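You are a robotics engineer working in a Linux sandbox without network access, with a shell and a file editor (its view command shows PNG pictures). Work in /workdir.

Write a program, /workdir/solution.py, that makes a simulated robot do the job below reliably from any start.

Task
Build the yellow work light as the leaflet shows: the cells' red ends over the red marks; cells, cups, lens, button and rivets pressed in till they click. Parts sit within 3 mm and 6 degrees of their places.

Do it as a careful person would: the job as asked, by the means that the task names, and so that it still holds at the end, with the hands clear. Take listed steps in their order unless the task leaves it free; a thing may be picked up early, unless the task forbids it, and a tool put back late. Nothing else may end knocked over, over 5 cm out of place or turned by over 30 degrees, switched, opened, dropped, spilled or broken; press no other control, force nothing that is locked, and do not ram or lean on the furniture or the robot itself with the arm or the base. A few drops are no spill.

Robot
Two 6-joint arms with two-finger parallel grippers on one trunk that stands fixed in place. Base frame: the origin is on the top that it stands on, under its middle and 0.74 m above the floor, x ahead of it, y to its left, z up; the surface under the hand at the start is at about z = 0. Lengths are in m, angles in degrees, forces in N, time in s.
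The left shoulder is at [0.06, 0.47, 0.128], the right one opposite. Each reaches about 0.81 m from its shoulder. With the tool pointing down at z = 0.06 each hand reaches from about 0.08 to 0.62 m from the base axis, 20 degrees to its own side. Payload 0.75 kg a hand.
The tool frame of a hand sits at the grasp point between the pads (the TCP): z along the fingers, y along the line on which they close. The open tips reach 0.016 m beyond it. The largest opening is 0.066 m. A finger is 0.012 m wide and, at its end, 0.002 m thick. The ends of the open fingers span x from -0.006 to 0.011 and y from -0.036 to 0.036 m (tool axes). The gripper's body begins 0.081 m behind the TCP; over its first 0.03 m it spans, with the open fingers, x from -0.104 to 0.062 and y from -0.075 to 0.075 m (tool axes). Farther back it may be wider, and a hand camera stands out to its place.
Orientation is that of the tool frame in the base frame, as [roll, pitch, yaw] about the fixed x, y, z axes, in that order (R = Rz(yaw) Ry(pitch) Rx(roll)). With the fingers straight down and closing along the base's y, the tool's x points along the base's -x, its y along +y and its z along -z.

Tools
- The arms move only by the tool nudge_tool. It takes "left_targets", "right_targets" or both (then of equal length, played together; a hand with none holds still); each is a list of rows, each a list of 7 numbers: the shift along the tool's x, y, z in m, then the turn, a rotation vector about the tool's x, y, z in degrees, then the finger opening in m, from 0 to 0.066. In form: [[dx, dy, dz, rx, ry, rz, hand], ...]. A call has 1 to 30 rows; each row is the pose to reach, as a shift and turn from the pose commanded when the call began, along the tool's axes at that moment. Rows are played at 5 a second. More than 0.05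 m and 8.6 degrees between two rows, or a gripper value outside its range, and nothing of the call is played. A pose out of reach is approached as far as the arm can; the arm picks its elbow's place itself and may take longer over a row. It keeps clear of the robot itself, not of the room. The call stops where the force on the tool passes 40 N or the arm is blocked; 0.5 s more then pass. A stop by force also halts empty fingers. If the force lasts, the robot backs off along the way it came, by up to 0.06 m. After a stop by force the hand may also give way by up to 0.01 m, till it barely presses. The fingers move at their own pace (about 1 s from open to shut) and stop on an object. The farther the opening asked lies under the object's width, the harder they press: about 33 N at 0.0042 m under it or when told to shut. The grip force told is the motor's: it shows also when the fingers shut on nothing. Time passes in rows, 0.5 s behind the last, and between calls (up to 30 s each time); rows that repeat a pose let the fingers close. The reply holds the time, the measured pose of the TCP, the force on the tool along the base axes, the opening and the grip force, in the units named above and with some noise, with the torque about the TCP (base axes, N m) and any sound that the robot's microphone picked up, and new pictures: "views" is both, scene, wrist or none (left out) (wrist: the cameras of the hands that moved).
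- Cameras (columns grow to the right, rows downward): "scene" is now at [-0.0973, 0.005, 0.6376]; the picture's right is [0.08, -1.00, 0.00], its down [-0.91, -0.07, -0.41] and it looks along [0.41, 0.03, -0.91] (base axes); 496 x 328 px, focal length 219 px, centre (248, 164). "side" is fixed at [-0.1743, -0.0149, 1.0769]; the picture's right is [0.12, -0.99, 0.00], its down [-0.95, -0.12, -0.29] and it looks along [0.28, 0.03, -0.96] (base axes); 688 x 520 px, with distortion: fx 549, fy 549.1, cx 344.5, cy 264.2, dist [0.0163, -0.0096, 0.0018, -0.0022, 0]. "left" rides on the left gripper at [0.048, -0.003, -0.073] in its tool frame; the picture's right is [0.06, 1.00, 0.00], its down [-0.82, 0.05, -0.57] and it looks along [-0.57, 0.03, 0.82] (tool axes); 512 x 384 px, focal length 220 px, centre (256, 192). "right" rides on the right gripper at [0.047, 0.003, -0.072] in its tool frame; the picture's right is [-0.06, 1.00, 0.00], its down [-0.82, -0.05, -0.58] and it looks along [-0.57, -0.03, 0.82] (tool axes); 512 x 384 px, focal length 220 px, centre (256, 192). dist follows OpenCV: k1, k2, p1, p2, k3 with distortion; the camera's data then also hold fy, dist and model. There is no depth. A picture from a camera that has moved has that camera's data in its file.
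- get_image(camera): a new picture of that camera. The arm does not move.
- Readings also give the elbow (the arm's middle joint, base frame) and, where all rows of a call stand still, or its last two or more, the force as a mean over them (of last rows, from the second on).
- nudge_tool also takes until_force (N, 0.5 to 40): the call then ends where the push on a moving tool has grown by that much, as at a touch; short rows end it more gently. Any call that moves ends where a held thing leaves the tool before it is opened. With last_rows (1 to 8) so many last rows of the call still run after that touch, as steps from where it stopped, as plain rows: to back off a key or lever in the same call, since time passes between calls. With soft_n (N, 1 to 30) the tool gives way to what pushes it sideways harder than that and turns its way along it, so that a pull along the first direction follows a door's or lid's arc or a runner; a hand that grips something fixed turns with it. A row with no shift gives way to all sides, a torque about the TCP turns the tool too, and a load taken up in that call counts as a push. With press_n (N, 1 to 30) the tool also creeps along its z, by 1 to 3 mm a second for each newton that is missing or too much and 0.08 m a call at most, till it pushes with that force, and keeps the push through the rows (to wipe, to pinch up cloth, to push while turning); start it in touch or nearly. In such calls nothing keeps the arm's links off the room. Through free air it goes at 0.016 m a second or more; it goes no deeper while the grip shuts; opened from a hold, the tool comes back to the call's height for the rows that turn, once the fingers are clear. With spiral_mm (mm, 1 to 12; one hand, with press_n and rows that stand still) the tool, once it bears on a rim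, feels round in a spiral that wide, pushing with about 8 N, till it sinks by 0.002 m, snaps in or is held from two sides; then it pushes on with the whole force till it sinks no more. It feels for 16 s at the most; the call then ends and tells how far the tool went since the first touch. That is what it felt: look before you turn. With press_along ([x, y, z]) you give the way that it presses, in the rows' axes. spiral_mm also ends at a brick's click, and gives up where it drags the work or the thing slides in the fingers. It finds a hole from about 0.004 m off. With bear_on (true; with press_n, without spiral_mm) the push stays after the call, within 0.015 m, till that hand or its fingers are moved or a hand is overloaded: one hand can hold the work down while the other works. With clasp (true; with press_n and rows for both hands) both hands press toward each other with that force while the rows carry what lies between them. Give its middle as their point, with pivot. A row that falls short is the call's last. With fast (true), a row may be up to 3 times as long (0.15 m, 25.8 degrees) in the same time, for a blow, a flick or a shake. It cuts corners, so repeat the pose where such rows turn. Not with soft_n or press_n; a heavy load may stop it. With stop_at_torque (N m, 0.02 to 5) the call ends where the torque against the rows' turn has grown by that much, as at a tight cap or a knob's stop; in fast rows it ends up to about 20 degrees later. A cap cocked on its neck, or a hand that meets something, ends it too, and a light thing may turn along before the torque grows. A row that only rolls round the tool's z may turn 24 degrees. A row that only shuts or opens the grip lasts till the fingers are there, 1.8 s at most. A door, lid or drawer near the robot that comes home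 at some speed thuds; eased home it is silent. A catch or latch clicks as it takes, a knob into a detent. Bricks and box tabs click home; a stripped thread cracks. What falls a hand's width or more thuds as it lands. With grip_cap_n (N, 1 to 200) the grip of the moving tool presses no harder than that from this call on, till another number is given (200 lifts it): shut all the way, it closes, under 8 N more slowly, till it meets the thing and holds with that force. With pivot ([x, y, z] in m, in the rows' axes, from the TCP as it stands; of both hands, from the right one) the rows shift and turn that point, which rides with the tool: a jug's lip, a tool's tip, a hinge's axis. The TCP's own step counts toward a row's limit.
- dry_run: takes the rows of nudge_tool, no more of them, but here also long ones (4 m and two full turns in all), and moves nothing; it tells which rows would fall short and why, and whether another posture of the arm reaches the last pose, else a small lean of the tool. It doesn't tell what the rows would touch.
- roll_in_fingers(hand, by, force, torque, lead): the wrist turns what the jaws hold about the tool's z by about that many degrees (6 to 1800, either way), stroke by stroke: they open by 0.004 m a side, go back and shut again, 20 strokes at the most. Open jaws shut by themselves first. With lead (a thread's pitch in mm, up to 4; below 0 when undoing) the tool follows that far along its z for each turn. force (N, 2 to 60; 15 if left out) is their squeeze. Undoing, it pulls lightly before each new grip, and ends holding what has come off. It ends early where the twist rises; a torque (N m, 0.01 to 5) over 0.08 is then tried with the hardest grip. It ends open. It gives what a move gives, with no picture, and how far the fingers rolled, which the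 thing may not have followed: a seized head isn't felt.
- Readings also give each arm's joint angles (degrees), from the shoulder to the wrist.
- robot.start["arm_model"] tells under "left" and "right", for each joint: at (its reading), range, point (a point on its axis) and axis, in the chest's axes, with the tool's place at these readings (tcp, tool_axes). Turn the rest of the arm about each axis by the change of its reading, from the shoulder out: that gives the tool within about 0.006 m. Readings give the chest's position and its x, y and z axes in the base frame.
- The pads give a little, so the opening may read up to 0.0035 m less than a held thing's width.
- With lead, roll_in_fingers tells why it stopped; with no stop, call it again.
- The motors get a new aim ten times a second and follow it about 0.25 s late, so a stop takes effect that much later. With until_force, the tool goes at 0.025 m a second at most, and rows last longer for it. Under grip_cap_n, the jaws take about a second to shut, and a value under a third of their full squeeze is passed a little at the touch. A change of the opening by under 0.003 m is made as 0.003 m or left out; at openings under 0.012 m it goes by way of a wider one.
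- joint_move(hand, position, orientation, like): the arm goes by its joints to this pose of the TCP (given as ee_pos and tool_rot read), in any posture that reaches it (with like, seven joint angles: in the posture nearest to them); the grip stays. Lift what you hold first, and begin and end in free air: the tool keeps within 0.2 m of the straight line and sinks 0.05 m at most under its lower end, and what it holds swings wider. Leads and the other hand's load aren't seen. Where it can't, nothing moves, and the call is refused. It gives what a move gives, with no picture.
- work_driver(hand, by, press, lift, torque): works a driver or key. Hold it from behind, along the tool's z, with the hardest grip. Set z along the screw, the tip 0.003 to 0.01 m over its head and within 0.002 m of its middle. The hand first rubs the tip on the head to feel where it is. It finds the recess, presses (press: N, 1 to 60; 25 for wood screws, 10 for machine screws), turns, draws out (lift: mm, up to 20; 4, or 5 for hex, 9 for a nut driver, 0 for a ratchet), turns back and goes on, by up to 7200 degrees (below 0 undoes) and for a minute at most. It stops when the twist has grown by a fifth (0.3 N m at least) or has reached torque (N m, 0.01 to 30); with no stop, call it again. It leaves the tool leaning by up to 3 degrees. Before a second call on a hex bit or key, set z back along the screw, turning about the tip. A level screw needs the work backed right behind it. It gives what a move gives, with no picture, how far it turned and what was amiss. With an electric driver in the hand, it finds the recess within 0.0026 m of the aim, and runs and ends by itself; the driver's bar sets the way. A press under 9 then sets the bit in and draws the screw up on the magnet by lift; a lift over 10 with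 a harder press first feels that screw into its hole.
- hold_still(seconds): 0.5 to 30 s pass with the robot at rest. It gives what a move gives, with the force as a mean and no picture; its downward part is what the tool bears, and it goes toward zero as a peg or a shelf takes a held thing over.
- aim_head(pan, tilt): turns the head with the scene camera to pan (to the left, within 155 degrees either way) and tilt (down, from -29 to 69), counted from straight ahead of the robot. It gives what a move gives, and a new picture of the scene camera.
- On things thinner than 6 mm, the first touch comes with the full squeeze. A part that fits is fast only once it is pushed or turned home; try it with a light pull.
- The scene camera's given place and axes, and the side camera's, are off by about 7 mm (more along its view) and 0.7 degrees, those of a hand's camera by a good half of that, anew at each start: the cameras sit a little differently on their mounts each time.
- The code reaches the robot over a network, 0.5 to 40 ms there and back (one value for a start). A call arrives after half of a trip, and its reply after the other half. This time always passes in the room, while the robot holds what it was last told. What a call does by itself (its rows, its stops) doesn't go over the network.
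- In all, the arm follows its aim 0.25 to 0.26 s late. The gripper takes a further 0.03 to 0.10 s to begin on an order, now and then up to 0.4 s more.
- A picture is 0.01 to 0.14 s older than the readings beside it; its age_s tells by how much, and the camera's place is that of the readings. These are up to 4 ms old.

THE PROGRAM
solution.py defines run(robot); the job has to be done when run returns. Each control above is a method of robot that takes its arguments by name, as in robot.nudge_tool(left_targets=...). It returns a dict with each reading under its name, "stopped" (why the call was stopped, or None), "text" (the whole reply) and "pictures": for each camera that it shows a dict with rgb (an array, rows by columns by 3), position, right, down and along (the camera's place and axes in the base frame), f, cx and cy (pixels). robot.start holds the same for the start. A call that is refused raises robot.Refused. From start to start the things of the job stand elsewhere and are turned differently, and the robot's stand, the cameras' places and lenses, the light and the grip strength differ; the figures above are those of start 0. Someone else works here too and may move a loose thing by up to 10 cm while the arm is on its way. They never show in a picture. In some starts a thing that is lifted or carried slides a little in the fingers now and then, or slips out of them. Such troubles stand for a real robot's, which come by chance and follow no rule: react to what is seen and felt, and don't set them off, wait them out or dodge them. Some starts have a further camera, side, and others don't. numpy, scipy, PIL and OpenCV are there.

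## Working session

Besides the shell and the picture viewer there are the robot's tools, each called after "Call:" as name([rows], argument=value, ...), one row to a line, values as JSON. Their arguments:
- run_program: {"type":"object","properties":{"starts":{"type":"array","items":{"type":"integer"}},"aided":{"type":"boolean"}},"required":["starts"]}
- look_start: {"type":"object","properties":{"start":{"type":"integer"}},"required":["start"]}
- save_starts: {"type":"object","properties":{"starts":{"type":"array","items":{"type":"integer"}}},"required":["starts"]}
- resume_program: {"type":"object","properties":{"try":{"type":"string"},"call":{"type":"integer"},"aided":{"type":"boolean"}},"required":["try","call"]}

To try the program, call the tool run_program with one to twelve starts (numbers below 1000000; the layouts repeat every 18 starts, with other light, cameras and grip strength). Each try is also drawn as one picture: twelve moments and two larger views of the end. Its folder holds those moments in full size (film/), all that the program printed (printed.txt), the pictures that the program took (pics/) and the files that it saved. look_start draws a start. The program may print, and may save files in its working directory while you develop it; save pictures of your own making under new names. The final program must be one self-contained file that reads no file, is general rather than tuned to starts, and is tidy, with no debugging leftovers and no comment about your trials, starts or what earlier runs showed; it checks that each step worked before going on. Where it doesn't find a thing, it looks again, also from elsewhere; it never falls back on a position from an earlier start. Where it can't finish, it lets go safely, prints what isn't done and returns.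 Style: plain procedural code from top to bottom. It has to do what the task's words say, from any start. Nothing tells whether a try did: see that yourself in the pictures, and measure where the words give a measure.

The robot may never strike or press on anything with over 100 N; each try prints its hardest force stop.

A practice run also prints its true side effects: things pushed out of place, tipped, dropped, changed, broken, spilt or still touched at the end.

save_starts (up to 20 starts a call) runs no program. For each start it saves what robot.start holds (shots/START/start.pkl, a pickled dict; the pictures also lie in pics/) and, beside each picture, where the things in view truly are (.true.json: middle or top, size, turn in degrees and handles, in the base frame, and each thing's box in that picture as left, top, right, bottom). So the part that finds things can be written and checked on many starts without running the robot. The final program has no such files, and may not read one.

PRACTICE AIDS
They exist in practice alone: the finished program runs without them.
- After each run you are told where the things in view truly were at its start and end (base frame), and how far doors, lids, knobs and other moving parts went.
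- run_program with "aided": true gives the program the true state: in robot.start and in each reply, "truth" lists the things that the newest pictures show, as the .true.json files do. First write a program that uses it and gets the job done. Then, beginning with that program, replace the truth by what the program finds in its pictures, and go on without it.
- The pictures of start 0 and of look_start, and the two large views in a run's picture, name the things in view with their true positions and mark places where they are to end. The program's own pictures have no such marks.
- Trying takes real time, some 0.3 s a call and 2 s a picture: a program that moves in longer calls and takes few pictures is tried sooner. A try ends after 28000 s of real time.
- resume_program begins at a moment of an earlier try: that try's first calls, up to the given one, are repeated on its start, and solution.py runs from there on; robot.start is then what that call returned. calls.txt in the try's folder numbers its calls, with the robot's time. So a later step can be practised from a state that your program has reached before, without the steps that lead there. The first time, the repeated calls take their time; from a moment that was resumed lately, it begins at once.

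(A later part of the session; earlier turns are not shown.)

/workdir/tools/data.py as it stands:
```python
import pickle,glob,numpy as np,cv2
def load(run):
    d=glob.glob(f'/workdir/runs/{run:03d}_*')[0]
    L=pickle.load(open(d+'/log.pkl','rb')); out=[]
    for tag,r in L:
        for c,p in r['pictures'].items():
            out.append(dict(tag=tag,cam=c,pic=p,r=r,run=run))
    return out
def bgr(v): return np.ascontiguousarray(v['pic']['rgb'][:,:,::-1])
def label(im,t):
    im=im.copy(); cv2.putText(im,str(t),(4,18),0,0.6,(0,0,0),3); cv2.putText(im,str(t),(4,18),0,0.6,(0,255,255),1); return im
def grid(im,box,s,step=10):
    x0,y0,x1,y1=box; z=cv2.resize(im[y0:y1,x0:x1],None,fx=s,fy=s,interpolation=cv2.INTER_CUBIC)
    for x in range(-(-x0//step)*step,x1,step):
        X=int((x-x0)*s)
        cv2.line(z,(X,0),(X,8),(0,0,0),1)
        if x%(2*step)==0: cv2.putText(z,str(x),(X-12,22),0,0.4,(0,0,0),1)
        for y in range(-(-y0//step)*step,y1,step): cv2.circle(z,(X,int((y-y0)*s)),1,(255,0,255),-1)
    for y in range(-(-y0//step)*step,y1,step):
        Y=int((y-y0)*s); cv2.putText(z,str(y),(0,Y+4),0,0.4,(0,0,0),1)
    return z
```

```bash
cd /workdir; cat src/60_look.py
```

```text
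# ---------------------------------------------------------------------------------------------
# Close looks with a hand's camera
# ---------------------------------------------------------------------------------------------

REACHES = (6, 4, 3, 2.5, 2, 2)
ROUND = ("cup", "button")


def nominal_mount(hand):
    side = np.sign(SHOULDERS[hand][1])
    right, along = unit(np.array([0.0595 * side, 0.998, 0])), unit(np.array([-0.574, 0.0343 * side, 0.818]))
    mount = shift(47.5, -3 * side, -72.5)
    mount[:3, :3] = Rotation.from_matrix(np.array([right, np.cross(along, right), along]).T).as_matrix()
    return mount


def look(job, arm):
    picture = play(job, arm, [arm["aim"]], views="wrist")["pictures"][arm["hand"]]
    check_hold(arm)
    view = make_view(picture, tool(arm) @ arm["mount"])
    hide_fingers(view, arm["mount"], arm["opening"])
    arm["optics"] = {key: view[key] for key in ("f", "centre", "open")}
    if arm["held"]:
        arm["held"]["pose"] = tool(arm) @ arm["hold"]
    return dict(view, picture=picture, hand=arm["hand"])


def neighbours(job, thing):
    return [(shape_of(other), other["pose"]) for other in job["things"] if other is not thing and other["sure"]
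            and np.linalg.norm(other["pose"][:2, 3] - thing["pose"][:2, 3]) < 45 + reach_of(other) + reach_of(thing)]


def reach_of(thing):
    return FOOTPRINTS[thing["kind"]][0] / 2


def within_light(job, kind, pose):
    return kind not in ("back", "stand") and all(abs(apply(inv(job["back"]["pose"]), pose[:3, 3])[:2]) < (105, 28))


def on_light(job, kind, pose):
    return within_light(job, kind, pose) and apply(inv(job["back"]["pose"]), pose[:3, 3])[2] > 8


def resting(job, kind, pose):
    """The belief that a thing rests on the table, the stand or the light, about where the pose puts it."""
    if on_light(job, kind, pose):
        return belief(pose, (6, 6, 3, 3, 3, 5 if len(SHAPES[kind]["boxes"]) else 0.1), pose)
    foot = pose @ inv(lying(kind))
    gap = min([np.linalg.norm(np.maximum(abs(apply(inv(stand["pose"]), foot[:3, 3])[:2]) - (90, 40), 0))
               for stand in things_of(job, "stand") if kind != "stand"], default=99)
    leaning = kind == "cell" and gap < 33
    level = flat(foot[0, 3], foot[1, 3], heading(foot[:, 0]), 6 if gap == 0 else 2 * leaning)
    spread = (20, 20, 2.5 if gap < 10 or leaning else 1, 0.5, 8 if leaning else 0.5, 0.1 if kind in ROUND else 15)
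    return belief(level @ lying(kind), spread, level)


def search_turns(thing, radius):
    """By which angles a thing may be turned from how it is thought to lie."""
    kind = thing["kind"]
    if kind in ROUND or radius < 20 or form_of(thing) == "upright rivet":
        return (0,)
    circle = 180 if kind in ("switch", "lens") or kind == "back" and thing["sure"] else 360
    if radius > 50 or kind in ("switch", "rivet"):
        return range(-circle // 2, circle // 2, 6 if reach_of(thing) > 50 else 15)
    return [flip + yaw for flip in range(0, circle, 180) for yaw in (0, -4, 4, -8, 8)]


def impossible(job, kind, pose):
    """Whether a find lies under the light, or behind the leaflet's foot and so is only a drawing on it."""
    x, y, _ = apply(inv(job["leaflet"]), pose[:3, 3])
    return x > 15 and abs(y) < 205 or within_light(job, kind, pose) and not on_light(job, kind, pose)


def onto_stand(job, foot, farthest):
    """The nearest footing well within a stand's edges, if it is near. On that grey, white has other edges than on the mat."""
    moves = [apply(stand["pose"], np.clip(apply(inv(stand["pose"]), foot[:3, 3]), (-72, -22, 6), (72, 22, 6))) - foot[:3, 3]
             for stand in things_of(job, "stand")]
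    return [shift(*move) @ foot for move in moves if 3 < np.linalg.norm(move) < farthest]


def split_seats(job, kind):
    """The poses of this kind's seats: those that are filled, and those that are still empty."""
    poses = [job["back"]["pose"] @ seat for other, seat in STEPS if other == kind]
    filled = len(poses) - job["left"][kind]
    return poses[:filled], poses[filled:]


def landings(job, thing):
    """The footings on which a part that fell may have come to rest: on the table and, if that is near, on or against the light."""
    foot, kind = footing(thing), thing["kind"]
    level = flat(*foot[:2, 3], heading(foot[:, 0]))
    if ground_gaps((SHAPES["back"], inv(job["back"]["pose"]), 0), apply(level @ lying(kind), skin(kind))).min() > 45:
        return [level]
    height = (split_seats(job, kind)[1][0] @ inv(lying(kind)))[2, 3]
    return [raised(level, z) for z in (0, height + 2, height + FITS[kind]["entry"] + 2)] + [
        raised(level, abs(roll) / 2) @ turn(x=roll) for roll in (-40, -22, 22, 40)]


def best_fit(job, view, thing, radius):
    """Seeks a thing within `radius` of where it is thought to be; a long one also along its length, and end for end."""
    kind, solid, others = thing["kind"], shape_of(thing), neighbours(job, thing)
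    view = dict(view, open=view["open"].copy())
    feet = landings(job, thing) if thing.get("fallen") and not thing["sure"] else [footing(thing)]
    if radius > 28 or not thing["sure"]:
        twins = [twin["pose"] for twin in things_of(job, kind) if twin is not thing and twin["sure"]]
        for pose in twins + split_seats(job, kind)[0]:
            hide(view, apply(pose, skin(kind)))
        if kind == "rivet":
            feet += onto_stand(job, feet[0], radius + 10)

    def best_from(footings, radius):
        starts, fits = [slide(view, solid, foot @ lying(kind), radius, others) for foot in footings], []
        for _, pose in sorted(starts, key=lambda start: impossible(job, kind, start[1]) - start[0])[:3]:
            level, certainty = resting(job, kind, pose)
            prior = shift(*(thing["pose"] - level)[:2, 3]) @ level, certainty
            fits.append((1.15, refine(view, solid, pose, prior, others, REACHES)))
            if thing.get("fallen") and reach_of(thing) > 30:
                askew = belief(pose, (10, 10, 10, 15, 15, 10), pose)
                fits.append((1, refine(view, solid, pose, askew, others, (9, 7) + REACHES)))
        return max(fits, key=lambda pair: pair[0] * merit(pair[1]))[1]

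    fit = best_from([foot @ turn(z=yaw) for foot in feet for yaw in search_turns(thing, radius)], radius)
    if reach_of(thing) > 30 and fit["score"] < 0.85 and not on_light(job, kind, thing["pose"]):
        foot = fit["pose"] @ inv(lying(kind))
        along = best_from([foot @ shift(x) for x in np.linspace(-0.6, 0.6, 10) * min(2 * reach_of(thing), 150)], 10)
        if along["score"] > max(fit["score"] + 0.08, 0.7) and merit(along) > 1.15 * merit(fit):
            fit = along
    if kind in ("strip", "front") and (radius > 20 or on_light(job, kind, fit["pose"])):
        other_way = best_from([fit["pose"] @ turn(z=180)], 4)
        if merit(other_way) > 1.05 * merit(fit):
            fit = other_way
    return fit


def locate(job, view, thing, radius, least=None):
    """Sets a thing's pose from a picture, and tells whether it was found there."""
    fit = best_fit(job, view, thing, radius)
    fits = fit["score"] > (least or (0.48 if reach_of(thing) > 30 else 0.55)) and fit["count"] > 9
    found = fits and not impossible(job, thing["kind"], fit["pose"])
    if found:
        thing.update(pose=fit["pose"], sure=True, certainty=fit["certainty"], seer=view["hand"])
    return found


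def in_sight(view, thing):
    """The share of a thing that lies in the open part of a picture."""
    local = apply(inv(view["pose"]) @ thing["pose"], skin(thing["kind"]))
    return np.mean(sample(view["open"], project(view, local)) * (local[:, 2] > 30) * (np.linalg.norm(local, axis=1) < 330))


def seen_by(job, thing, hand):
    """Whether this hand measured the thing. The two arms agree at the light, but not far from it."""
    return thing is job["back"] or thing["sure"] and thing["seer"] == hand


def locate_around(job, view, point):
    """Finds the things near a point that this hand has not measured yet."""
    for thing in sorted(job["things"], key=lambda thing: -reach_of(thing)):
        near = np.linalg.norm(thing["pose"][:2, 3] - point[:2]) < 130 + reach_of(thing)
        if near and not seen_by(job, thing, view["hand"]) and in_sight(view, thing) > (0.5 if reach_of(thing) > 50 else 0.9):
            locate(job, view, thing, 28)


def viewpoints(job, arm, point, distance, leans, margin=12):
    """The clear poses from which the camera sees a point from above, with their joint angles and leans."""
    points, around, found = moving_points(arm), obstacles(job, arm["held"]), []
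    for lean, roll in leans:
        for yaw in range(0, 360, 30):
            pose = shift(*point) @ turn(z=yaw) @ turn(y=180 - lean) @ turn(x=roll) @ shift(0.14 * distance - 47.5, 0, 72.5 - distance)
            q, swept = joints_for(arm, pose), apply(pose, points)
            if suits(arm, pose, 5) and swept[:, 2].min() > 30 + margin and clearance(around, swept, margin) >= margin:
                found.append((pose, q, np.hypot(lean, roll)))
    return found


def look_at(job, arm, thing, distance=165, margin=12):
    """Takes a picture of a thing, a long one lying across it."""
    def cost(choice):
        pose, q, lean = choice
        lengthwise = abs(pose[:3, 0] @ footing(thing)[:3, 0]) * (reach_of(thing) > 30)
        return lean / 12 + abs(q - arm["joints"])[3:].max() / 150 + abs(q[5]) / 150 + 3 * lengthwise ** 2

    for leans in (((0, 0), (15, 0), (0, -15), (0, 15)), ((30, 0), (15, -25), (15, 25), (-15, 0), (42, 0))):
        for farther in (0, 45):
            for pose, _, _ in sorted(viewpoints(job, arm, footing(thing)[:3, 3], distance + farther, leans, margin), key=cost)[:4]:
                if find_way(job, arm, pose, margin):
                    travel(job, arm, pose, margin, 0.7)
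                    return look(job, arm)
    raise Trouble("the %s cannot be looked at" % thing["kind"])


def nearer_arm(job, thing):
    return min(job["arms"].values(),
               key=lambda arm: np.linalg.norm(SHOULDERS[arm["hand"]] - thing["pose"][:3, 3]) - 150 * arm["known"])


def other_arm(job, arm):
    return next(other for other in job["arms"].values() if other is not arm)


def take_turn(job, arm):
    park(job, other_arm(job, arm))


def forget(job, thing):
    job["things"] = [other for other in job["things"] if other is not thing]


def seek(job, arm, thing):
    """Looks closely at a thing and at what lies round it, and from farther off if it is not where it was."""
    take_turn(job, arm)
    for distance, radius in ((165, 28), (215, 50), (255, 110)):
        before, view = thing["pose"], look_at(job, arm, thing, distance + reach_of(thing) / 5)
        found = locate(job, view, thing, radius)
        locate_around(job, view, thing["pose"][:3, 3])
        if found:
            well_seen = radius < 50 and np.linalg.norm((thing["pose"] - before)[:2, 3]) < 40
            return well_seen or locate(job, look_at(job, arm, thing, 165 + reach_of(thing) / 5), thing, 28)
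    return False


def sweep(job, kind):
    """Looks the table over with the hands' cameras, spot by spot, till a thing of this kind is known."""
    for x, y in ((x, y * side) for side in SIDES[::-1] for x, y in ((170, 110), (370, 110), (400, 370), (190, 290))):
        spot = {"kind": kind, "pose": shift(x, y) @ lying(kind)}
        arm = nearer_arm(job, spot)
        take_turn(job, arm)
        take_stock(job, look_at(job, arm, spot, 280))
        if things_of(job, kind):
            return


def inspect(job, arm, thing):
    """Makes sure of a loose thing. One that is not there, or never was where a hand can go, is forgotten."""
    try:
        found = seek(job, arm, thing)
    except Trouble:
        if thing["sure"]:
            raise
        found = False
    if not found:
        forget(job, thing)
        job["refuted"].append((thing["kind"], footing(thing)[:2, 3]))
    return found


def find_hold(job, arm, view):
    """Measures how the part sits in the fingers. That it has slid or pivoted is believed only if that fits clearly better."""
    thing, pose, pads = arm["held"], tool(arm) @ arm["hold"], tool(arm) @ shift(3.5, 0, 10)
    thing["pose"], long = pose, reach_of(thing) > 30
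    solid, others = shape_of(thing), neighbours(job, thing)
    axes = pads @ turn(y=heading(-pads[2, (2, 0)]))
    ways = axes[:3, (0, 2)].T * [[long], [1]]
    starts = [slide(view, solid, pads @ turn(y=pitch) @ inv(pads) @ pose, 10 if long else 6, others, ways)
              for pitch in ((0, -5, 5, -10, 10, -15, 15) if long else (0,))]
    fits = [(1.12, refine(view, solid, pose, belief(pose, (0.5 + 0.5 * long, 0.25, 0.4, 0.5, 0.5, 0.5), axes), others, REACHES))]
    spread = (2, 0.25, 1.5, 0.5, 2, 0.5) if long else (0.4, 0.25, 1.5, 0.5, 0.5, 0.5)
    for _, start in [(0, pose)] + sorted(starts, key=lambda start: -start[0])[:2]:
        fits.append((1, refine(view, solid, start, belief(start, spread, axes), others, REACHES)))
    fit = max(fits, key=lambda pair: pair[0] * merit(pair[1]))[1]
    if fit["score"] > 0.45:
        thing["pose"], arm["hold"] = fit["pose"], inv(tool(arm)) @ fit["pose"]


# ---------------------------------------------------------------------------------------------
# Learning where an arm truly is, from pictures of the light's back
# ---------------------------------------------------------------------------------------------

def swung(hand, angle):
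    """The turn about an arm's waist."""
    return shift(*SHOULDERS[hand]) @ turn(z=angle) @ shift(*-SHOULDERS[hand])


def solve_arm(arm, other, sightings, known, spread):
    """Sets the joints' offsets and the camera's seat that explain the sightings.

    A waist's offset shows only where both arms see the same thing. So this gives the other arm's,
    along with the back's pose and the number of sightings that agree.
    """
    def mounted(x):
        return stepped(TIP, x[9:15]) @ inv(TIP) @ arm["first mount"]

    def placed(x):
        return swung(other["hand"], x[15]) @ flat(*(np.r_[known[:2, 3], heading(known[:, 0])] + x[:3]))

    def misses(x):
        eye, back = mounted(x), placed(x)
        return np.array([weights @ step_between(seen, inv(forward(arm["hand"], q + x[3:9]) @ eye) @ back)
                         for q, seen, weights in sightings])

    spreads = np.r_[spread, spread, spread / 3, 1, 1.5, 1.5, 3, 3, 3, 0.2, 0.2, 0.4, 0.5, 0.5, 0.3, 1]
    x, sizes = np.zeros(16), 0
    for _ in range(4):
        x = least_squares(lambda x: np.r_[(misses(x) / np.hypot(1, sizes / 3)).ravel(), x / spreads], x, method="lm").x
        sizes = np.linalg.norm(misses(x), axis=1, keepdims=True)
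    arm["offsets"], arm["mount"] = x[3:9], mounted(x)
    return placed(x), x[15], np.sum(sizes < 8)


def sight_back(job, arm, view, radius, turns, heights):
    """The back's pose in a picture, without trusting the arm: as a pose, and as a sighting for solve_arm."""
    back = job["back"]
    starts = [slide(view, shape_of(back), raised(back["pose"], z) @ turn(z=yaw), radius) for yaw in turns for z in heights]
    fits = [refine(view, shape_of(back), pose, belief(pose, (30, 30, 30, 10, 10, 10)), reaches=(9, 7, 6) + REACHES)
            for _, pose in sorted(starts, key=lambda start: -start[0])[:4]]
    fit = max(fits, key=merit)
    if fit["score"] < 0.5 or fit["count"] < 40:
        return None, None
    noise = 0.3 * np.linalg.inv(fit["certainty"] + 1e-4 * np.eye(6)) + np.diag([0.2, 0.2, 0.2, 0.05, 0.05, 0.05]) ** 2
    return fit["pose"], (arm["joints"], inv(view["pose"]) @ fit["pose"], np.linalg.inv(np.linalg.cholesky(noise)))


def right_way_round(view, pose):
    """The bare back's pose or its half turn. Little but the white plus signs on its floor tells its ends apart."""
    def brightness(pose):
        return sample(view["features"], project(view, apply(inv(view["pose"]) @ pose, PLUS_SIGNS)))[:, 0].sum()

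    return max((pose, pose @ turn(z=180)), key=brightness)


def spread_out(choices, count):
    """So many viewpoints whose wrists differ most, in the order of the hand's turn."""
    if not choices:
        return []
    wrists = np.array([q[3:] * (1, 1.5, 0.35) for _, q, _ in choices])
    chosen = [int(np.linalg.norm(wrists - wrists.mean(axis=0), axis=1).argmax())]
    while len(chosen) < min(count, len(choices)):
        chosen.append(int(np.linalg.norm(wrists[:, None] - wrists[chosen], axis=2).min(axis=1).argmax()))
    return sorted((choices[number] for number in chosen), key=lambda choice: choice[1][5])


def shift_rough(job, by):
    """Shifts all that is known only from the head's camera."""
    job["bias"], job["leaflet"] = job["bias"] + by, shift(*by) @ job["leaflet"]
    for thing in job["things"]:
        thing["pose"] = thing["pose"] if thing["sure"] else shift(*by) @ thing["pose"]


def correct_waist(job, arm, angle):
    """Swings what an arm has measured along with its waist's offset."""
    swing, before = swung(arm["hand"], angle), job["back"]["pose"]
    arm["offsets"] = arm["offsets"] + (angle, 0, 0, 0, 0, 0)
    for thing in job["things"]:
        thing["pose"] = swing @ thing["pose"] if thing["sure"] else thing["pose"]
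    shift_rough(job, (swing @ before - before)[:3, 3])


def circle_back(job, arm):
    """Pictures the back from all round, solving the arm as it goes. Gives the other arm's waist offset, or None."""
    back, before, other = job["back"], job["back"]["pose"], other_arm(job, arm)
    view = look_at(job, arm, back, 215, 30)
    arm["mount"] = arm["first mount"] = fit_mount(view["picture"], nominal_mount(arm["hand"]), arm["opening"])
    view = look(job, arm)
    pose, sighting = sight_back(job, arm, view, 66, (-8, -4, 0, 4, 8), (-12, 0, 12))
    if pose is not None and not back["sure"]:
        back["pose"] = right_way_round(view, pose)
        pose, sighting = sight_back(job, arm, view, 4, (0,), (0,))
    if pose is None:
        return None
    prior, sightings = (before, 0.6) if back["sure"] else (pose, 100), [sighting]
    back["pose"], waist, agreeing = solve_arm(arm, other, sightings, *prior)
    choices = []
    for leans in (((0, 0), (22, 0), (-12, 0), (8, -20), (8, 20)), ((35, 0), (-25, 0), (25, -22), (25, 22), (0, -32), (0, 32))):
        choices += viewpoints(job, arm, raised(back["pose"], 15)[:3, 3], 175, leans, 18) if len(choices) < 15 else []
    for goal, _, _ in spread_out(choices, 6):
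        if abs(arm["offsets"]).max() > 15:
            return None
        if find_way(job, arm, goal, 15):
            travel(job, arm, goal, 15, 0.6)
            pose, sighting = sight_back(job, arm, look(job, arm), 30, (-3, 0, 3), (0,))
            if pose is not None:
                sightings.append(sighting)
                back["pose"], waist, agreeing = solve_arm(arm, other, sightings, *prior)
    return waist if agreeing >= 3 and len(sightings) >= 4 else None


def calibrate(job, arm):
    """Tells whether the arm is known now; if not, all stays as it was."""
    back, before, waist = job["back"], job["back"]["pose"], None
    take_turn(job, arm)
    try:
        waist = circle_back(job, arm)
    finally:
        pose, back["pose"] = back["pose"], before
        if waist is None:
            arm["offsets"] = np.zeros(6)
    if waist is not None:
        correct_waist(job, other_arm(job, arm), waist)
        back.update(pose=pose, sure=True)
        arm["known"] = True
    return arm["known"]
```

```bash
cd /workdir; cat tools/mk.sh tools/hooks.py tools/sheet.py tools/ed.py tools/replay.py; sed -n 205,262p runs/044_start9207/calls.txt | cut -c1-200
```

```text
#!/bin/bash
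# mk.sh [stop step] [resume checkpoint]; mk.sh final
cd /workdir
if [ "$1" = final ]; then cat src/[0-9]*.py > solution.py; else
(cat src/[0-9]*.py tools/hooks.py; echo "_STOP, _RESUME = ${1:-99}, '$2'") > solution.py; fi
python3 -c "import ast;ast.parse(open('solution.py').read())" && wc -l solution.py


# ===== development hooks (not part of the final program) =====
import pickle as _pk, time as _time, copy as _copy, os as _os, traceback as _tb
np.set_printoptions(precision=1, suppress=True, linewidth=220)
_S = {'calls': 0, 't': 0, 'truth': None, 'job': None, 'snaps': []}
_OUT = []
def _say(*a):
    line = '%3d %5.0f ' % (_S['calls'], _S['t']) + ' '.join(str(x) for x in a)
    _OUT.append(line)
    with open('trace.txt', 'a') as f: f.write(line + '\n')
class _Robot:
    def __init__(self, r): self._r = r; self.start = r.start; self.Refused = r.Refused
    def __getattr__(self, n):
        def call(**k):
            r = getattr(self._r, n)(**k)
            if n != 'dry_run': _S['calls'] += 1
            if n == 'nudge_tool' and not r['stopped'] and r['time'] - _S['t'] < 0.2 * len(k.get('left_targets') or k.get('right_targets')) + 0.4:
                _say('   SHORT', len(k.get('left_targets') or k.get('right_targets')), '%.1f' % (r['time'] - _S['t']), [x for x in r if not x.startswith(('left_', 'right_'))], [l[:300] for l in r['text'].split('\n') if not l.startswith(('time', 'left_', 'right_', 'chest', 'head', 'truth'))])
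            _S['t'] = r.get('time', _S['t'])
            if r.get('truth'): _S['truth'] = r['truth']
            extra = [l for l in r['text'].split('\n') if not l.startswith(('time', 'left', 'right', 'chest', 'head', 'stops so', 'truth'))]
            if extra and n != 'dry_run': _say('   TEXT', ' | '.join(extra)[:260])
            _S['last'] = r
            return r
        return call
def wrap(a): return (a + 180) % 360 - 180
def _p(T): return np.r_[T[:3, 3], Rotation.from_matrix(T[:3, :3]).as_euler('xyz', degrees=True)]
def _state(job): return _pk.dumps({k: ({h: {a: b for a, b in arm.items() if a != 'optics'} for h, arm in v.items()} if k == 'arms' else v) for k, v in job.items() if k != 'robot'})
def _wrap(name, after=None, before=None):
    if name not in globals(): return
    f = globals()[name]
    def g(*a, **k):
        b = before(*a, **k) if before else None
        t = _time.process_time(); r = f(*a, **k); _S['dt'] = _time.process_time() - t
        if after: after(r, b, *a, **k)
        return r
    globals()[name] = g
def _true(name):
    T = _S['truth'] or []
    T = T['things'] if isinstance(T, dict) else T
    return [t for t in T if name in t['name']]
_NAMES = {'back': 'light back', 'front': 'light front'}
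def _rel():
    b = _true('light back')
    if not b: return ''
    B = flat(b[0]['centre'][0] * 1000, b[0]['centre'][1] * 1000, b[0]['yaw']); out = []
    for t in _true(''):
        c = apply(inv(B), np.array(t['centre']) * 1000)
        if abs(c[0]) < 110 and abs(c[1]) < 32 and t is not b[0]: out.append('%s%s y%d t%d' % (t['name'].split()[-1], c, wrap(t['yaw'] - b[0]['yaw']), t['tilt']))
    return 'back %s %s | ' % (b[0]['centre'], b[0]['yaw']) + '; '.join(out[-5:])
def _look(r, b, job, arm):
    _S['snaps'].append((_S['calls'], arm['hand'], _state(job), {k: v for k, v in r['picture'].items() if k != 'rgb'}, _S['truth']))
_wrap('look', _look)
_wrap('best_fit', lambda r, b, job, view, thing, radius: _say('  fit', thing['kind'], 'r%d' % radius, 's%.2f n%.0f' % (r['score'], r['count']), 'step', step_between(thing['pose'], r['pose']), 'at', _p(r['pose'] @ inv(lying(thing['kind'])))[[0, 1, 2, 5]], '%.1fs' % _S['dt']))
_wrap('find_hold', lambda r, b, job, arm, view: _say('  hold', b is not arm['hold'], 'step', step_between(inv(b), inv(arm['hold'])) * -1, 'open %.1f' % arm['opening']), lambda job, arm, view: arm['hold'])
_wrap('track_light', lambda r, b, job, view: _say('  track', step_between(b, job['back']['pose'])), lambda job, view: job['back']['pose'])
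_wrap('solve_arm', lambda r, b, arm, o, s, *a: _say('  solve', arm['hand'], len(s), 'agree %d waist %.1f' % (r[2], r[1]), 'off', arm['offsets'], 'mount', step_between(arm['first mount'], arm['mount']), 'back', _p(r[0])[[0, 1, 5]], '%.1fs' % _S['dt']))
_wrap('sight_back', lambda r, b, *a: r[0] is None and _say('  sight_back failed'))
_wrap('sight_seat', lambda r, b, job, arm, goal, seat: _say('  sight', step_between(goal, tool(arm))[:2].round(), 'doubt %.2f' % doubt_at(seat, job['back']['certainty']), 'foreseen %.2f' % doubt_at(seat, foresee(job, arm, tool(arm)))))
def _plan(r, b, job, thing, pose, targets, *a):
    r = r or {'cost': np.inf}
    if pose is thing['pose']: _say(' plan', thing['kind'], 'cost %.1f' % r['cost'], *((r['arm']['hand'], 'open', r['opening'], 'tool', _p(pose @ r['grasp']), '->', _p(r['target'] @ r['grasp'])) if 'arm' in r else ()), '%.1fs' % _S['dt'])
_wrap('plan', _plan)
_wrap('choose_site', lambda r, b, job: _say(' site', _p(r[0])[[0, 1, 5]], [(round(g), t['kind'], t['sure']) for g, t in r[1]]))
_wrap('take_stock', lambda r, b, job, view: _say(' stock', 'leaf', _p(job['leaflet'])[[0, 1, 5]], ' '.join('%s(%.0f,%.0f)' % (t['kind'], *footing(t)[:2, 3]) for t in job['things']), '%.1fs' % _S['dt']))
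def _miss(arm, goal, point=TIP[:3, 3]): return np.r_[apply(tool(arm), point) - apply(goal, point), goal[:3, :3] @ step_between(goal, tool(arm))[3:]]
_wrap('align', lambda r, b, job, arm, goal, point, tol: _say('  align', _S['calls'] - b[0], 'from', b[1], 'to', _miss(arm, goal, point), 'trim', np.round(arm['bias'] * 100).astype(int)), lambda job, arm, goal, point, tol: (_S['calls'], _miss(arm, goal, point)))
def _run_up(r, b, job, arm, goal):
    _S['ups'] = (_S.get('ups', []) + [str(_miss(arm, goal)) + str(np.round(joints_for(arm, goal) - arm['joints'], 2))])[-6:]
    _S['upq'] = joints_for(arm, goal)
_wrap('run_up', _run_up)
def _sink_before(job, arm, goal): _S['sink'] = (goal, [])
def _sink_after(r, b, job, arm, goal): _say('  sink', ' '.join(_S['sink'][1]), 'miss', _miss(arm, goal)); _S['sink'] = None
_wrap('sink', _sink_after, _sink_before)
_wrap('play', lambda r, b, job, arm, *a, **k: _S.get('sink') and _S['sink'][1].append('%.1f,%.1f,%.1f/%.0f' % (*_miss(arm, _S['sink'][0])[:3], arm['force'][2])))
_wrap('reset_aim', lambda r, b, job, arm: _say('  reset', arm['hand'], np.round((arm['aim'] - arm['joints']) * 100).astype(int)))
_wrap('set_grip', lambda r, b, job, arm, o: o == 0 and _say('  grip %.1f' % arm['opening'], _S['last'][arm['hand'] + '_grasp_force']))
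def _press_before(job, arm, *a): _S['sink'] = (tool(arm), [])
def _press_after(r, b, job, arm, *a): _say('  press', ' '.join(_S['sink'][1])); _S['sink'] = None
_wrap('press', _press_after, _press_before)
_wrap('add_to_light', lambda r, b, job, thing, seat: _say('DONE', thing['kind'], 'by hand', _p(inv(job['back']['pose']) @ thing['pose'])[:3] - seat[:3, 3], _rel()))
_wrap('feel', lambda r, b, job, arm: _say('  feel moved', _miss(arm, b), 'F', arm['force']), lambda job, arm: tool(arm))
_print = print
def print(*a):
    if str(a[0]).startswith(('Trying', 'Not done', 'The work')): _say('TROUBLE' if a[0].startswith('Try') else 'RESULT', *a)
    if 'come onto' in str(a[-1]): _say('  ups', _S['upq'], *_S['ups'])
    _print(*a)
_wrap('tamp', None, lambda job, thing: _say(' tamp', _rel()))
_wrap('held_level', lambda r, b, *a: _say('  level', r))
_wrap('correct_depth', lambda r, b, arm, early: early > 0 and _say('  depth %.1f' % early))
_wrap('inspect', lambda r, b, job, arm, thing: _say(' inspect', thing['kind'], r))
def _checkpoint(job, kind, seat):
    n = [i for i, s in enumerate(STEPS) if s[1] is seat][0]; _S['job'] = job
    _say('STEP', n, kind)
    _pk.dump((n, _S['calls'], _state(job)), open('ck_%03d.pkl' % _S['calls'], 'wb'))
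    if n >= _STOP: raise SystemExit
_wrap('fit_part', None, _checkpoint)
_run = run
def run(robot):
    R = _Robot(robot)
    try:
        if _RESUME:
            n, _S['calls'], st = _pk.load(open(_RESUME, 'rb')); job = _pk.loads(st); job['robot'] = R
            job.setdefault('daring', 0); job.setdefault('light lost', False); take_readings(job, robot.start)
            for arm in job['arms'].values(): arm['adrift'] = True
            build(job, STEPS[n:]); persist(job, 3, clear_hands)
        else:
            _run(R)
    except SystemExit:
        pass
    except Exception:
        _say('CRASH', _tb.format_exc()[-900:]); print(_OUT[-1])
    finally:
        _say('END', 'cpu %.0f' % _time.process_time()); print(_OUT[-1])
        _pk.dump(_S['snaps'], open('snaps.pkl', 'wb'))
"""sheet.py RUNDIR FROM TO [per] [width] [max]: the hand pictures of a run."""
import cv2, glob, sys, numpy as np
run, a, b = sys.argv[1], int(sys.argv[2]), int(sys.argv[3]); per, w, most = (list(map(int, sys.argv[4:])) + [6, 256, 42][len(sys.argv) - 4:])
num = lambda f: int(f.split('/')[-1].split('_')[0])
fs = [f for f in sorted(glob.glob('/workdir/runs/%s/pics/*_[lr]*.png' % run), key=num) if a <= num(f) <= b]
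print(len(fs), 'pictures', num(fs[0]), num(fs[-1]))
ims = []
for f in fs[:most]:
    im = cv2.resize(cv2.imread(f), (w, w * 3 // 4), interpolation=cv2.INTER_AREA); cv2.putText(im, f.split('/')[-1][:-4], (3, 14), 0, 0.5, (0, 0, 255), 1); ims.append(im)
while len(ims) % per: ims.append(0 * ims[0])
cv2.imwrite('/workdir/v/a.png', np.vstack([np.hstack(ims[i:i + per]) for i in range(0, len(ims), per)]))
def sub(f, a, b):
    f='/workdir/src/'+f if not f.startswith(('/','tools')) else f
    s=open(f).read(); assert s.count(a)==1, (f,s.count(a),a[:80]); open(f,'w').write(s.replace(a,b))
def fn(f, name, new):
    """replace a top-level function"""
    import re
    f='/workdir/src/'+f; s=open(f).read()
    m=re.search(r'^def %s\(.*?(?=^\S|\Z)'%name, s, re.S|re.M); 
    m=re.search(r'^def %s\((?:.*\n)(?:(?:[ \t].*)?\n)*'%name, s, re.M); assert m,(f,name)
    tail='\n\n' if m.end()<len(s) else ''
    open(f,'w').write(s[:m.start()]+(new.strip('\n')+'\n'+tail if new.strip() else '')+s[m.end():])
"""Offline replay of a run's hand pictures through the calibration code."""
import glob, json, pickle, sys, cv2, numpy as np, os
SRC = os.environ.get('SRC', 'src')
exec(''.join(open(f).read() for f in sorted(glob.glob('/workdir/%s/[0-9]*.py' % SRC))))
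np.set_printoptions(precision=1, suppress=True, linewidth=200)
def _p(T): return np.r_[T[:3, 3], Rotation.from_matrix(T[:3, :3]).as_euler('xyz', degrees=True)]
def picture(run, name):
    d = json.load(open('/workdir/runs/%s/pics/%s.json' % (run, name)))
    d['rgb'] = cv2.imread('/workdir/runs/%s/pics/%s.png' % (run, name))[..., ::-1].copy()
    return d
def given_mount(start, hand):
    s = pickle.load(open('/workdir/shots/%d/start.pkl' % start, 'rb'))
    return inv(read_pose(s, hand)) @ given_pose(s['pictures'][hand])
def new_arm(hand):
    return {"hand": hand, "offsets": np.zeros(6), "mount": nominal_mount(hand), "known": False, "grip": 66.0, "opening": 66.0, "held": None, "tried": []}
def see(run, start, arm, n):
    pic = picture(run, '%03d_%s' % (n, arm['hand']))
    arm['joints'] = inverse(arm['hand'], given_pose(pic) @ inv(given_mount(start, arm['hand'])))
    view = make_view(pic, tool(arm) @ arm['mount'])
    hide_fingers(view, arm['mount'], arm['opening'])
    return dict(view, picture=pic, hand=arm['hand'])
def draw(view, solid, pose):
    im = np.ascontiguousarray(view['picture']['rgb'][..., ::-1])
    for p in project(view, apply(inv(view['pose']) @ pose, outline(view, solid, pose)['edges'][:, :3])): cv2.circle(im, tuple(int(round(c)) for c in p), 1, (255, 0, 255), -1)
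    return im
def circle(run, start, job, arm, ns, ims):
    back, before, other = job["back"], job["back"]["pose"], other_arm(job, arm)
    view = see(run, start, arm, ns[0])
    arm["mount"] = arm["first mount"] = fit_mount(view["picture"], nominal_mount(arm["hand"]), arm["opening"])
    print('mount', step_between(nominal_mount(arm['hand']), arm['mount']))
    view = see(run, start, arm, ns[1])
    pose, sighting = sight_back(job, arm, view, 66, (-8, -4, 0, 4, 8), (-12, 0, 12))
    if pose is not None and not back["sure"]:
        back["pose"] = right_way_round(view, pose)
        pose, sighting = sight_back(job, arm, view, 4, (0,), (0,))
    ims.append(draw(view, SHAPES['back'], pose))
    prior, sightings = (before, 0.6) if back["sure"] else (pose, 100), [sighting]
    back["pose"], waist, agreeing = solve_arm(arm, other, sightings, *prior)
    print(ns[1], 'seen', _p(pose), 'agree', agreeing, 'waist %.1f' % waist, arm['offsets'], _p(back['pose'])[[0, 1, 5]])
    for n in ns[2:]:
        view = see(run, start, arm, n)
        pose, sighting = sight_back(job, arm, view, 30, (-3, 0, 3), (0,))
        ims.append(draw(view, SHAPES['back'], back['pose'] if pose is None else pose))
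        if pose is None: print(n, 'none'); continue
        sightings.append(sighting)
        back["pose"], waist, agreeing = solve_arm(arm, other, sightings, *prior)
        print(n, 'seen', _p(pose), 'agree', agreeing, 'waist %.1f' % waist, arm['offsets'], _p(back['pose'])[[0, 1, 5]])
    return waist if agreeing >= 3 and len(sightings) >= 4 else None
def sheet(ims, per=4, size=(384, 288)):
    ims = [cv2.resize(im, size, interpolation=cv2.INTER_AREA) for im in ims]
    while len(ims) % per: ims.append(0 * ims[0])
    cv2.imwrite('/workdir/v/a.png', np.vstack([np.hstack(ims[i:i + per]) for i in range(0, len(ims), per)]))
205 400.7 s aim_head
206 405.4 s aim_head
207 410.0 s aim_head
208 415.1 s aim_head
209 420.0 s nudge_tool
210 420.8 s nudge_tool
211 423.5 s nudge_tool
212 424.3 s nudge_tool
213 426.5 s nudge_tool
214 427.3 s nudge_tool
215 430.6 s nudge_tool
216 434.4 s nudge_tool
217 435.2 s nudge_tool
218 439.2 s nudge_tool
219 442.5 s nudge_tool
220 445.7 s nudge_tool
221 446.4 s nudge_tool
222 450.5 s nudge_tool
223 453.6 s nudge_tool
224 454.3 s nudge_tool
225 458.3 s nudge_tool
226 459.0 s nudge_tool
227 464.3 s nudge_tool
228 468.1 s nudge_tool
229 468.8 s nudge_tool
230 472.9 s nudge_tool
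231 476.0 s nudge_tool
232 478.7 s nudge_tool
233 479.5 s nudge_tool
234 483.3 s nudge_tool
235 484.1 s nudge_tool
236 486.8 s nudge_tool
237 487.5 s nudge_tool
238 492.9 s nudge_tool
239 494.4 s aim_head
240 497.4 s aim_head
241 500.8 s aim_head
242 504.4 s aim_head
243 508.1 s aim_head
244 514.8 s nudge_tool
245 518.1 s nudge_tool
246 518.8 s nudge_tool
247 521.6 s nudge_tool
248 522.4 s nudge_tool
249 524.6 s nudge_tool
250 525.4 s nudge_tool
```

```bash
cd /workdir; tools/mk.sh 4; cat tools/tr.sh; cat tools/snap.py | head -50
```

```text
2242 solution.py
#!/bin/bash
# tr.sh RUN START FROM TO [pattern] [width]
sed 's/  */ /g; s/\[ /[/g; s/ \]/]/g; s/-0\. /0 /g; s/0\. /0 /g; s/ [0-9.]*s$//; s/ miss \[.*//' /workdir/runs/$(printf %03d $1)_start$2/trace.txt | awk -v a=$3 -v b=$4 '$1+0>=a && $1+0<=b' | grep -E "${5:-.}" | cut -c1-${6:-170}
import sys,glob,pickle,os,time
sys.path.insert(0,'/workdir/tools')
exec(''.join(open(f).read() for f in sorted(glob.glob('/workdir/src/[0-9]*.py'))))
from mont import mont
from data import label
np.set_printoptions(precision=2,suppress=True,linewidth=200)
_C={}
def rundir(run,start=None): return glob.glob(f'/workdir/runs/{run:03d}_start{"*" if start is None else start}')[0]
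def snaps(d):
    if d not in _C: _C.clear(); _C[d]=pickle.load(open(d+'/snaps.pkl','rb'))
    return _C[d]
def renew(job):
    b=job.get('back')
    if b and 'solids' in b:
        n=min(i for i,x in enumerate(b['solids']) if x[2]=='green'); b['solids']=SOLIDS['back']+b['solids'][n:]; b['shape']=shape(b['solids'],2.5)
def snap(d,call):
    S=snaps(d); k=[i for i,s in enumerate(S) if s[0]>=call][0]; n,h,st,pic,tr=S[k]; job=pickle.loads(st); arm=job['arms'][h]; renew(job)
    F=sorted((f for f in glob.glob(f'{d}/pics/*.png') if f.endswith(('left.png','right.png')) and not os.path.basename(f).startswith('000')),key=lambda f:int(os.path.basename(f).split('_')[0]))
    import json
    k=min(range(k,min(k+5,len(F))),key=lambda i:round(float(np.linalg.norm(np.array(json.load(open(F[i][:-3]+'json'))['position'])-np.array(pic['position']))),4))
    pic=dict(pic,rgb=cv2.imread(F[k])[:,:,::-1]); view=make_view(pic,tool(arm)@arm['mount']); hide_fingers(view,arm['mount'],arm['opening']); view['picture']=pic; view['call']=n; view['truth']=tr
    return job,arm,view
def overlay(view,items,s=2,box=None,txt=''):
    """items: (solid,pose,others,colour)"""
    im=cv2.resize(np.ascontiguousarray(view['picture']['rgb'][:,:,::-1]),None,fx=s,fy=s,interpolation=cv2.INTER_CUBIC)
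    for solid,pose,others,col in items:
        L=outline(view,solid,pose,others)
        for p in project(view,apply(inv(view['pose'])@pose,L['edges'][:,:3])): cv2.circle(im,tuple(int(v) for v in (p+.5)*s*16-8),16,col,-1,cv2.LINE_AA,4)
    if box is not None: im=im[int(box[1]*s):int(box[3]*s),int(box[0]*s):int(box[2]*s)]
    return label(im,f"{view['call']} {txt}")
def show(job,arm,view,s=2,box=None,txt=''):
    return overlay(view,[(shape_of(t),t['pose'],neighbours(job,t),(0,0,255) if t is arm['held'] else (0,255,0) if t['sure'] else (255,0,255)) for t in job['things'] if np.linalg.norm(t['pose'][:3,3]-view['pose'][:3,3])<330],s,box,txt)
if __name__=='__main__':
    d=rundir(int(sys.argv[1]),int(sys.argv[2])); s=float(sys.argv[3]); ims=[]
    for c in sys.argv[4:]:
        job,arm,view=snap(d,int(c)); ims.append(show(job,arm,view,s,(0,0,512,int(os.environ.get('H',300)))))
    mont(ims,'/workdir/v/a.png',max(1,int(1600/512/s)))
```

Call:
run_program(starts=[9207,9225,9243,9261], aided=true)

```text
start 9207: the program ran to its end; ended at 459 s after 247 calls; force stops 0; side effects: none; picture: runs/045_start9207/film.png
truly, at the start (base frame, m): work light back middle [0.186, -0.089, 0.022], turned -84.0 degrees; switch board middle [0.022, 0.125, 0.012], turned 158.0 degrees; lamp strip middle [0.121, -0.301, 0.006], turned -152.0 degrees; work light front middle [0.316, -0.476, 0.017], turned 143.0 degrees; lithium cell middle [0.352, 0.326, 0.009], turned 54.0 degrees; lithium cell middle [0.06, 0.221, 0.009], turned 139.0 degrees; beam cup middle [0.335, -0.043, 0.008], turned -149.0 degrees; beam cup middle [0.295, -0.16, 0.008], turned -145.0 degrees; beam cup middle [0.064, -0.188, 0.008], turned 73.0 degrees; beam cup middle [0.491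, -0.34, 0.008], turned -77.0 degrees; bar lens middle [0.39, 0.084, 0.006], turned -81.0 degrees; rubber button middle [0.283, -0.085, 0.009], turned 137.0 degrees; push rivet middle [0.252, 0.017, 0.006], turned 47.0 degrees; push rivet middle [0.352, -0.128, 0.006], turned 130.0 degrees; push rivet middle [0.101, -0.034, 0.006], turned 10.0 degrees; push rivet middle [0.281, 0.058, 0.006], turned 21.0 degrees
truly, at the end (base frame, m): work light back middle [0.238, -0.039, 0.022], turned 13.0 degrees; switch board middle [0.31, -0.022, 0.034], turned -167.0 degrees; lamp strip middle [0.222, -0.042, 0.025], turned 13.0 degrees; work light front middle [0.316, -0.476, 0.017], turned 143.0 degrees; lithium cell middle [0.251, -0.035, 0.013], turned 13.0 degrees; lithium cell middle [0.18, -0.052, 0.013], turned 13.0 degrees; beam cup middle [0.368, -0.224, 0.008], turned 166.0 degrees; beam cup middle [0.295, -0.16, 0.008], turned -145.0 degrees; beam cup middle [0.064, -0.188, 0.008], turned 73.0 degrees; beam cup middle [0.491, -0.34, 0.008], turned -77.0 degrees; bar lens middle [0.39, 0.084, 0.006], turned -81.0 degrees; rubber button middle [0.283, -0.085, 0.009], turned 137.0 degrees; push rivet middle [0.252, 0.017, 0.006], turned 47.0 degrees; push rivet middle [0.352, -0.128, 0.006], turned 130.0 degrees; push rivet middle [0.101, -0.034, 0.006], turned 10.0 degrees; push rivet middle [0.281, 0.058, 0.006], turned 21.0 degrees
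Trying again: the back has moved
246   459 END cpu 26

start 9225: the program ran to its end; ended at 556 s after 300 calls; force stops 0; side effects: none; picture: runs/045_start9225/film.png
truly, at the start (base frame, m): work light back middle [0.186, -0.089, 0.022], turned -84.0 degrees; switch board middle [0.022, 0.125, 0.012], turned 158.0 degrees; lamp strip middle [0.121, -0.301, 0.006], turned -152.0 degrees; work light front middle [0.316, -0.476, 0.017], turned 143.0 degrees; lithium cell middle [0.352, 0.326, 0.009], turned 54.0 degrees; lithium cell middle [0.06, 0.221, 0.009], turned 139.0 degrees; beam cup middle [0.335, -0.043, 0.008], turned -149.0 degrees; beam cup middle [0.295, -0.16, 0.008], turned -145.0 degrees; beam cup middle [0.064, -0.188, 0.008], turned 73.0 degrees; beam cup middle [0.491, -0.34, 0.008], turned -77.0 degrees; bar lens middle [0.39, 0.084, 0.006], turned -81.0 degrees; rubber button middle [0.283, -0.085, 0.009], turned 138.0 degrees; push rivet middle [0.252, 0.017, 0.006], turned 47.0 degrees; push rivet middle [0.352, -0.128, 0.006], turned 130.0 degrees; push rivet middle [0.101, -0.034, 0.006], turned 10.0 degrees; push rivet middle [0.281, 0.058, 0.006], turned 21.0 degrees
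truly, at the end (base frame, m): work light back middle [0.235, -0.039, 0.022], turned -166.0 degrees; switch board middle [0.164, -0.058, 0.034], turned 14.0 degrees; lamp strip middle [0.252, -0.035, 0.025], turned -166.0 degrees; work light front middle [0.316, -0.476, 0.017], turned 143.0 degrees; lithium cell middle [0.222, -0.042, 0.013], turned -165.0 degrees; lithium cell middle [0.292, -0.024, 0.013], turned -165.0 degrees; beam cup middle [0.367, -0.202, 0.008], turned -149.0 degrees; beam cup middle [0.295, -0.16, 0.008], turned -145.0 degrees; beam cup middle [0.064, -0.188, 0.008], turned 73.0 degrees; bar lens middle [0.39, 0.084, 0.006], turned -81.0 degrees; rubber button middle [0.283, -0.085, 0.009], turned 138.0 degrees; push rivet middle [0.252, 0.017, 0.006], turned 47.0 degrees; push rivet middle [0.352, -0.128, 0.006], turned 130.0 degrees; push rivet middle [0.101, -0.034, 0.006], turned 10.0 degrees; push rivet middle [0.281, 0.058, 0.006], turned 21.0 degrees; parts stand middle [0.202, 0.235, 0.011], turned -75.0 degrees
Trying again: the cell's seat is not in sight
299   556 END cpu 34

start 9243: the program ran to its end; ended at 715 s after 339 calls; force stops 0; side effects: none; picture: runs/045_start9243/film.png
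truly, at the start (base frame, m): work light back middle [0.186, -0.089, 0.022], turned -84.0 degrees; switch board middle [0.022, 0.125, 0.012], turned 158.0 degrees; lamp strip middle [0.121, -0.301, 0.006], turned -152.0 degrees; work light front middle [0.316, -0.476, 0.017], turned 143.0 degrees; lithium cell middle [0.352, 0.326, 0.009], turned 54.0 degrees; lithium cell middle [0.06, 0.221, 0.009], turned 139.0 degrees; beam cup middle [0.335, -0.043, 0.008], turned -149.0 degrees; beam cup middle [0.295, -0.16, 0.008], turned -145.0 degrees; beam cup middle [0.064, -0.188, 0.008], turned 73.0 degrees; beam cup middle [0.491, -0.34, 0.008], turned -77.0 degrees; bar lens middle [0.39, 0.084, 0.006], turned -81.0 degrees; rubber button middle [0.283, -0.085, 0.009], turned 137.0 degrees; push rivet middle [0.252, 0.017, 0.006], turned 47.0 degrees; push rivet middle [0.352, -0.128, 0.006], turned 130.0 degrees; push rivet middle [0.101, -0.034, 0.006], turned 10.0 degrees; push rivet middle [0.281, 0.058, 0.006], turned 21.0 degrees
truly, at the end (base frame, m): work light back middle [0.077, 0.126, 0.031], turned -169.0 degrees; switch board middle [0.018, 0.133, 0.012], turned 155.0 degrees; lamp strip middle [0.121, -0.301, 0.006], turned -152.0 degrees; work light front middle [0.316, -0.476, 0.017], turned 143.0 degrees; lithium cell middle [0.352, 0.326, 0.009], turned 54.0 degrees; lithium cell middle [0.137, 0.129, 0.03], turned -170.0 degrees; beam cup middle [0.335, -0.043, 0.008], turned -149.0 degrees; beam cup middle [0.295, -0.16, 0.008], turned -145.0 degrees; beam cup middle [0.064, -0.188, 0.008], turned 73.0 degrees; beam cup middle [0.491, -0.34, 0.008], turned -77.0 degrees; bar lens middle [0.39, 0.084, 0.006], turned -81.0 degrees; rubber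 button middle [0.283, -0.085, 0.009], turned 137.0 degrees; push rivet middle [0.252, 0.017, 0.006], turned 47.0 degrees; push rivet middle [0.352, -0.128, 0.006], turned 130.0 degrees; push rivet middle [0.101, -0.034, 0.006], turned 10.0 degrees; push rivet middle [0.281, 0.058, 0.006], turned 21.0 degrees
Trying again: the cell's seat is not in sight
Trying again: stopped in row 3 (left hand): the arm was blocked (hand on something outside); the commanded pose is now the measured one
Trying again: the light is not in sight
Trying again: the light is not in sight
Trying again: the light is not in sight
Trying again: the light is not in sight
Trying again: the light is not in sight
Trying again: the light is not in sight
Trying again: the light is not in sight
Trying again: the light is not in sight
Trying again: the light is not in sight
Trying again: the light is not in sight
Trying again: the light is not in sight
Trying again: the light is not in sight
Trying again: the light is not in sight
Trying again: the light is not in sight
Trying again: the light is not in sight
Trying again: the light is not in sight
Trying again: the light is not in sight
Trying again: the light is not in sight
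Not done: cell, cell, switch, strip, cup, cup, cup, cup, front, lens, button, rivet, rivet, rivet, rivet
339   715 END cpu 162

start 9261: the program ran to its end; ended at 328 s after 171 calls; force stops 0; side effects: none; picture: runs/045_start9261/film.png
truly, at the start (base frame, m): work light back middle [0.186, -0.089, 0.022], turned -84.0 degrees; switch board middle [0.022, 0.125, 0.012], turned 158.0 degrees; lamp strip middle [0.121, -0.301, 0.006], turned -152.0 degrees; work light front middle [0.316, -0.476, 0.017], turned 143.0 degrees; lithium cell middle [0.352, 0.326, 0.009], turned 54.0 degrees; lithium cell middle [0.06, 0.221, 0.009], turned 139.0 degrees; beam cup middle [0.335, -0.043, 0.008], turned -149.0 degrees; beam cup middle [0.295, -0.16, 0.008], turned -145.0 degrees; beam cup middle [0.064, -0.188, 0.008], turned 73.0 degrees; beam cup middle [0.491, -0.34, 0.008], turned -77.0 degrees; bar lens middle [0.39, 0.084, 0.006], turned -81.0 degrees; rubber button middle [0.283, -0.085, 0.009], turned 137.0 degrees; push rivet middle [0.252, 0.017, 0.006], turned 47.0 degrees; push rivet middle [0.352, -0.128, 0.006], turned 130.0 degrees; push rivet middle [0.101, -0.034, 0.006], turned 10.0 degrees; push rivet middle [0.281, 0.058, 0.006], turned 21.0 degrees
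truly, at the end (base frame, m): work light back middle [0.186, -0.09, 0.022], turned -84.0 degrees; switch board middle [0.194, -0.163, 0.034], turned -84.0 degrees; lamp strip middle [0.185, -0.073, 0.025], turned -84.0 degrees; work light front middle [0.316, -0.476, 0.017], turned 143.0 degrees; lithium cell middle [0.188, -0.104, 0.013], turned -84.0 degrees; lithium cell middle [0.18, -0.031, 0.013], turned -84.0 degrees; beam cup middle [0.335, -0.043, 0.008], turned -149.0 degrees; beam cup middle [0.295, -0.16, 0.008], turned -145.0 degrees; beam cup middle [0.064, -0.188, 0.008], turned 73.0 degrees; beam cup middle [0.491, -0.34, 0.008], turned -77.0 degrees; bar lens middle [0.39, 0.084, 0.006], turned -81.0 degrees; rubber button middle [0.283, -0.085, 0.009], turned 137.0 degrees; push rivet middle [0.252, 0.017, 0.006], turned 47.0 degrees; push rivet middle [0.352, -0.128, 0.006], turned 130.0 degrees; push rivet middle [0.101, -0.034, 0.006], turned 10.0 degrees; push rivet middle [0.281, 0.058, 0.006], turned 21.0 degrees
Trying again: the cell has moved
170   328 END cpu 21
```

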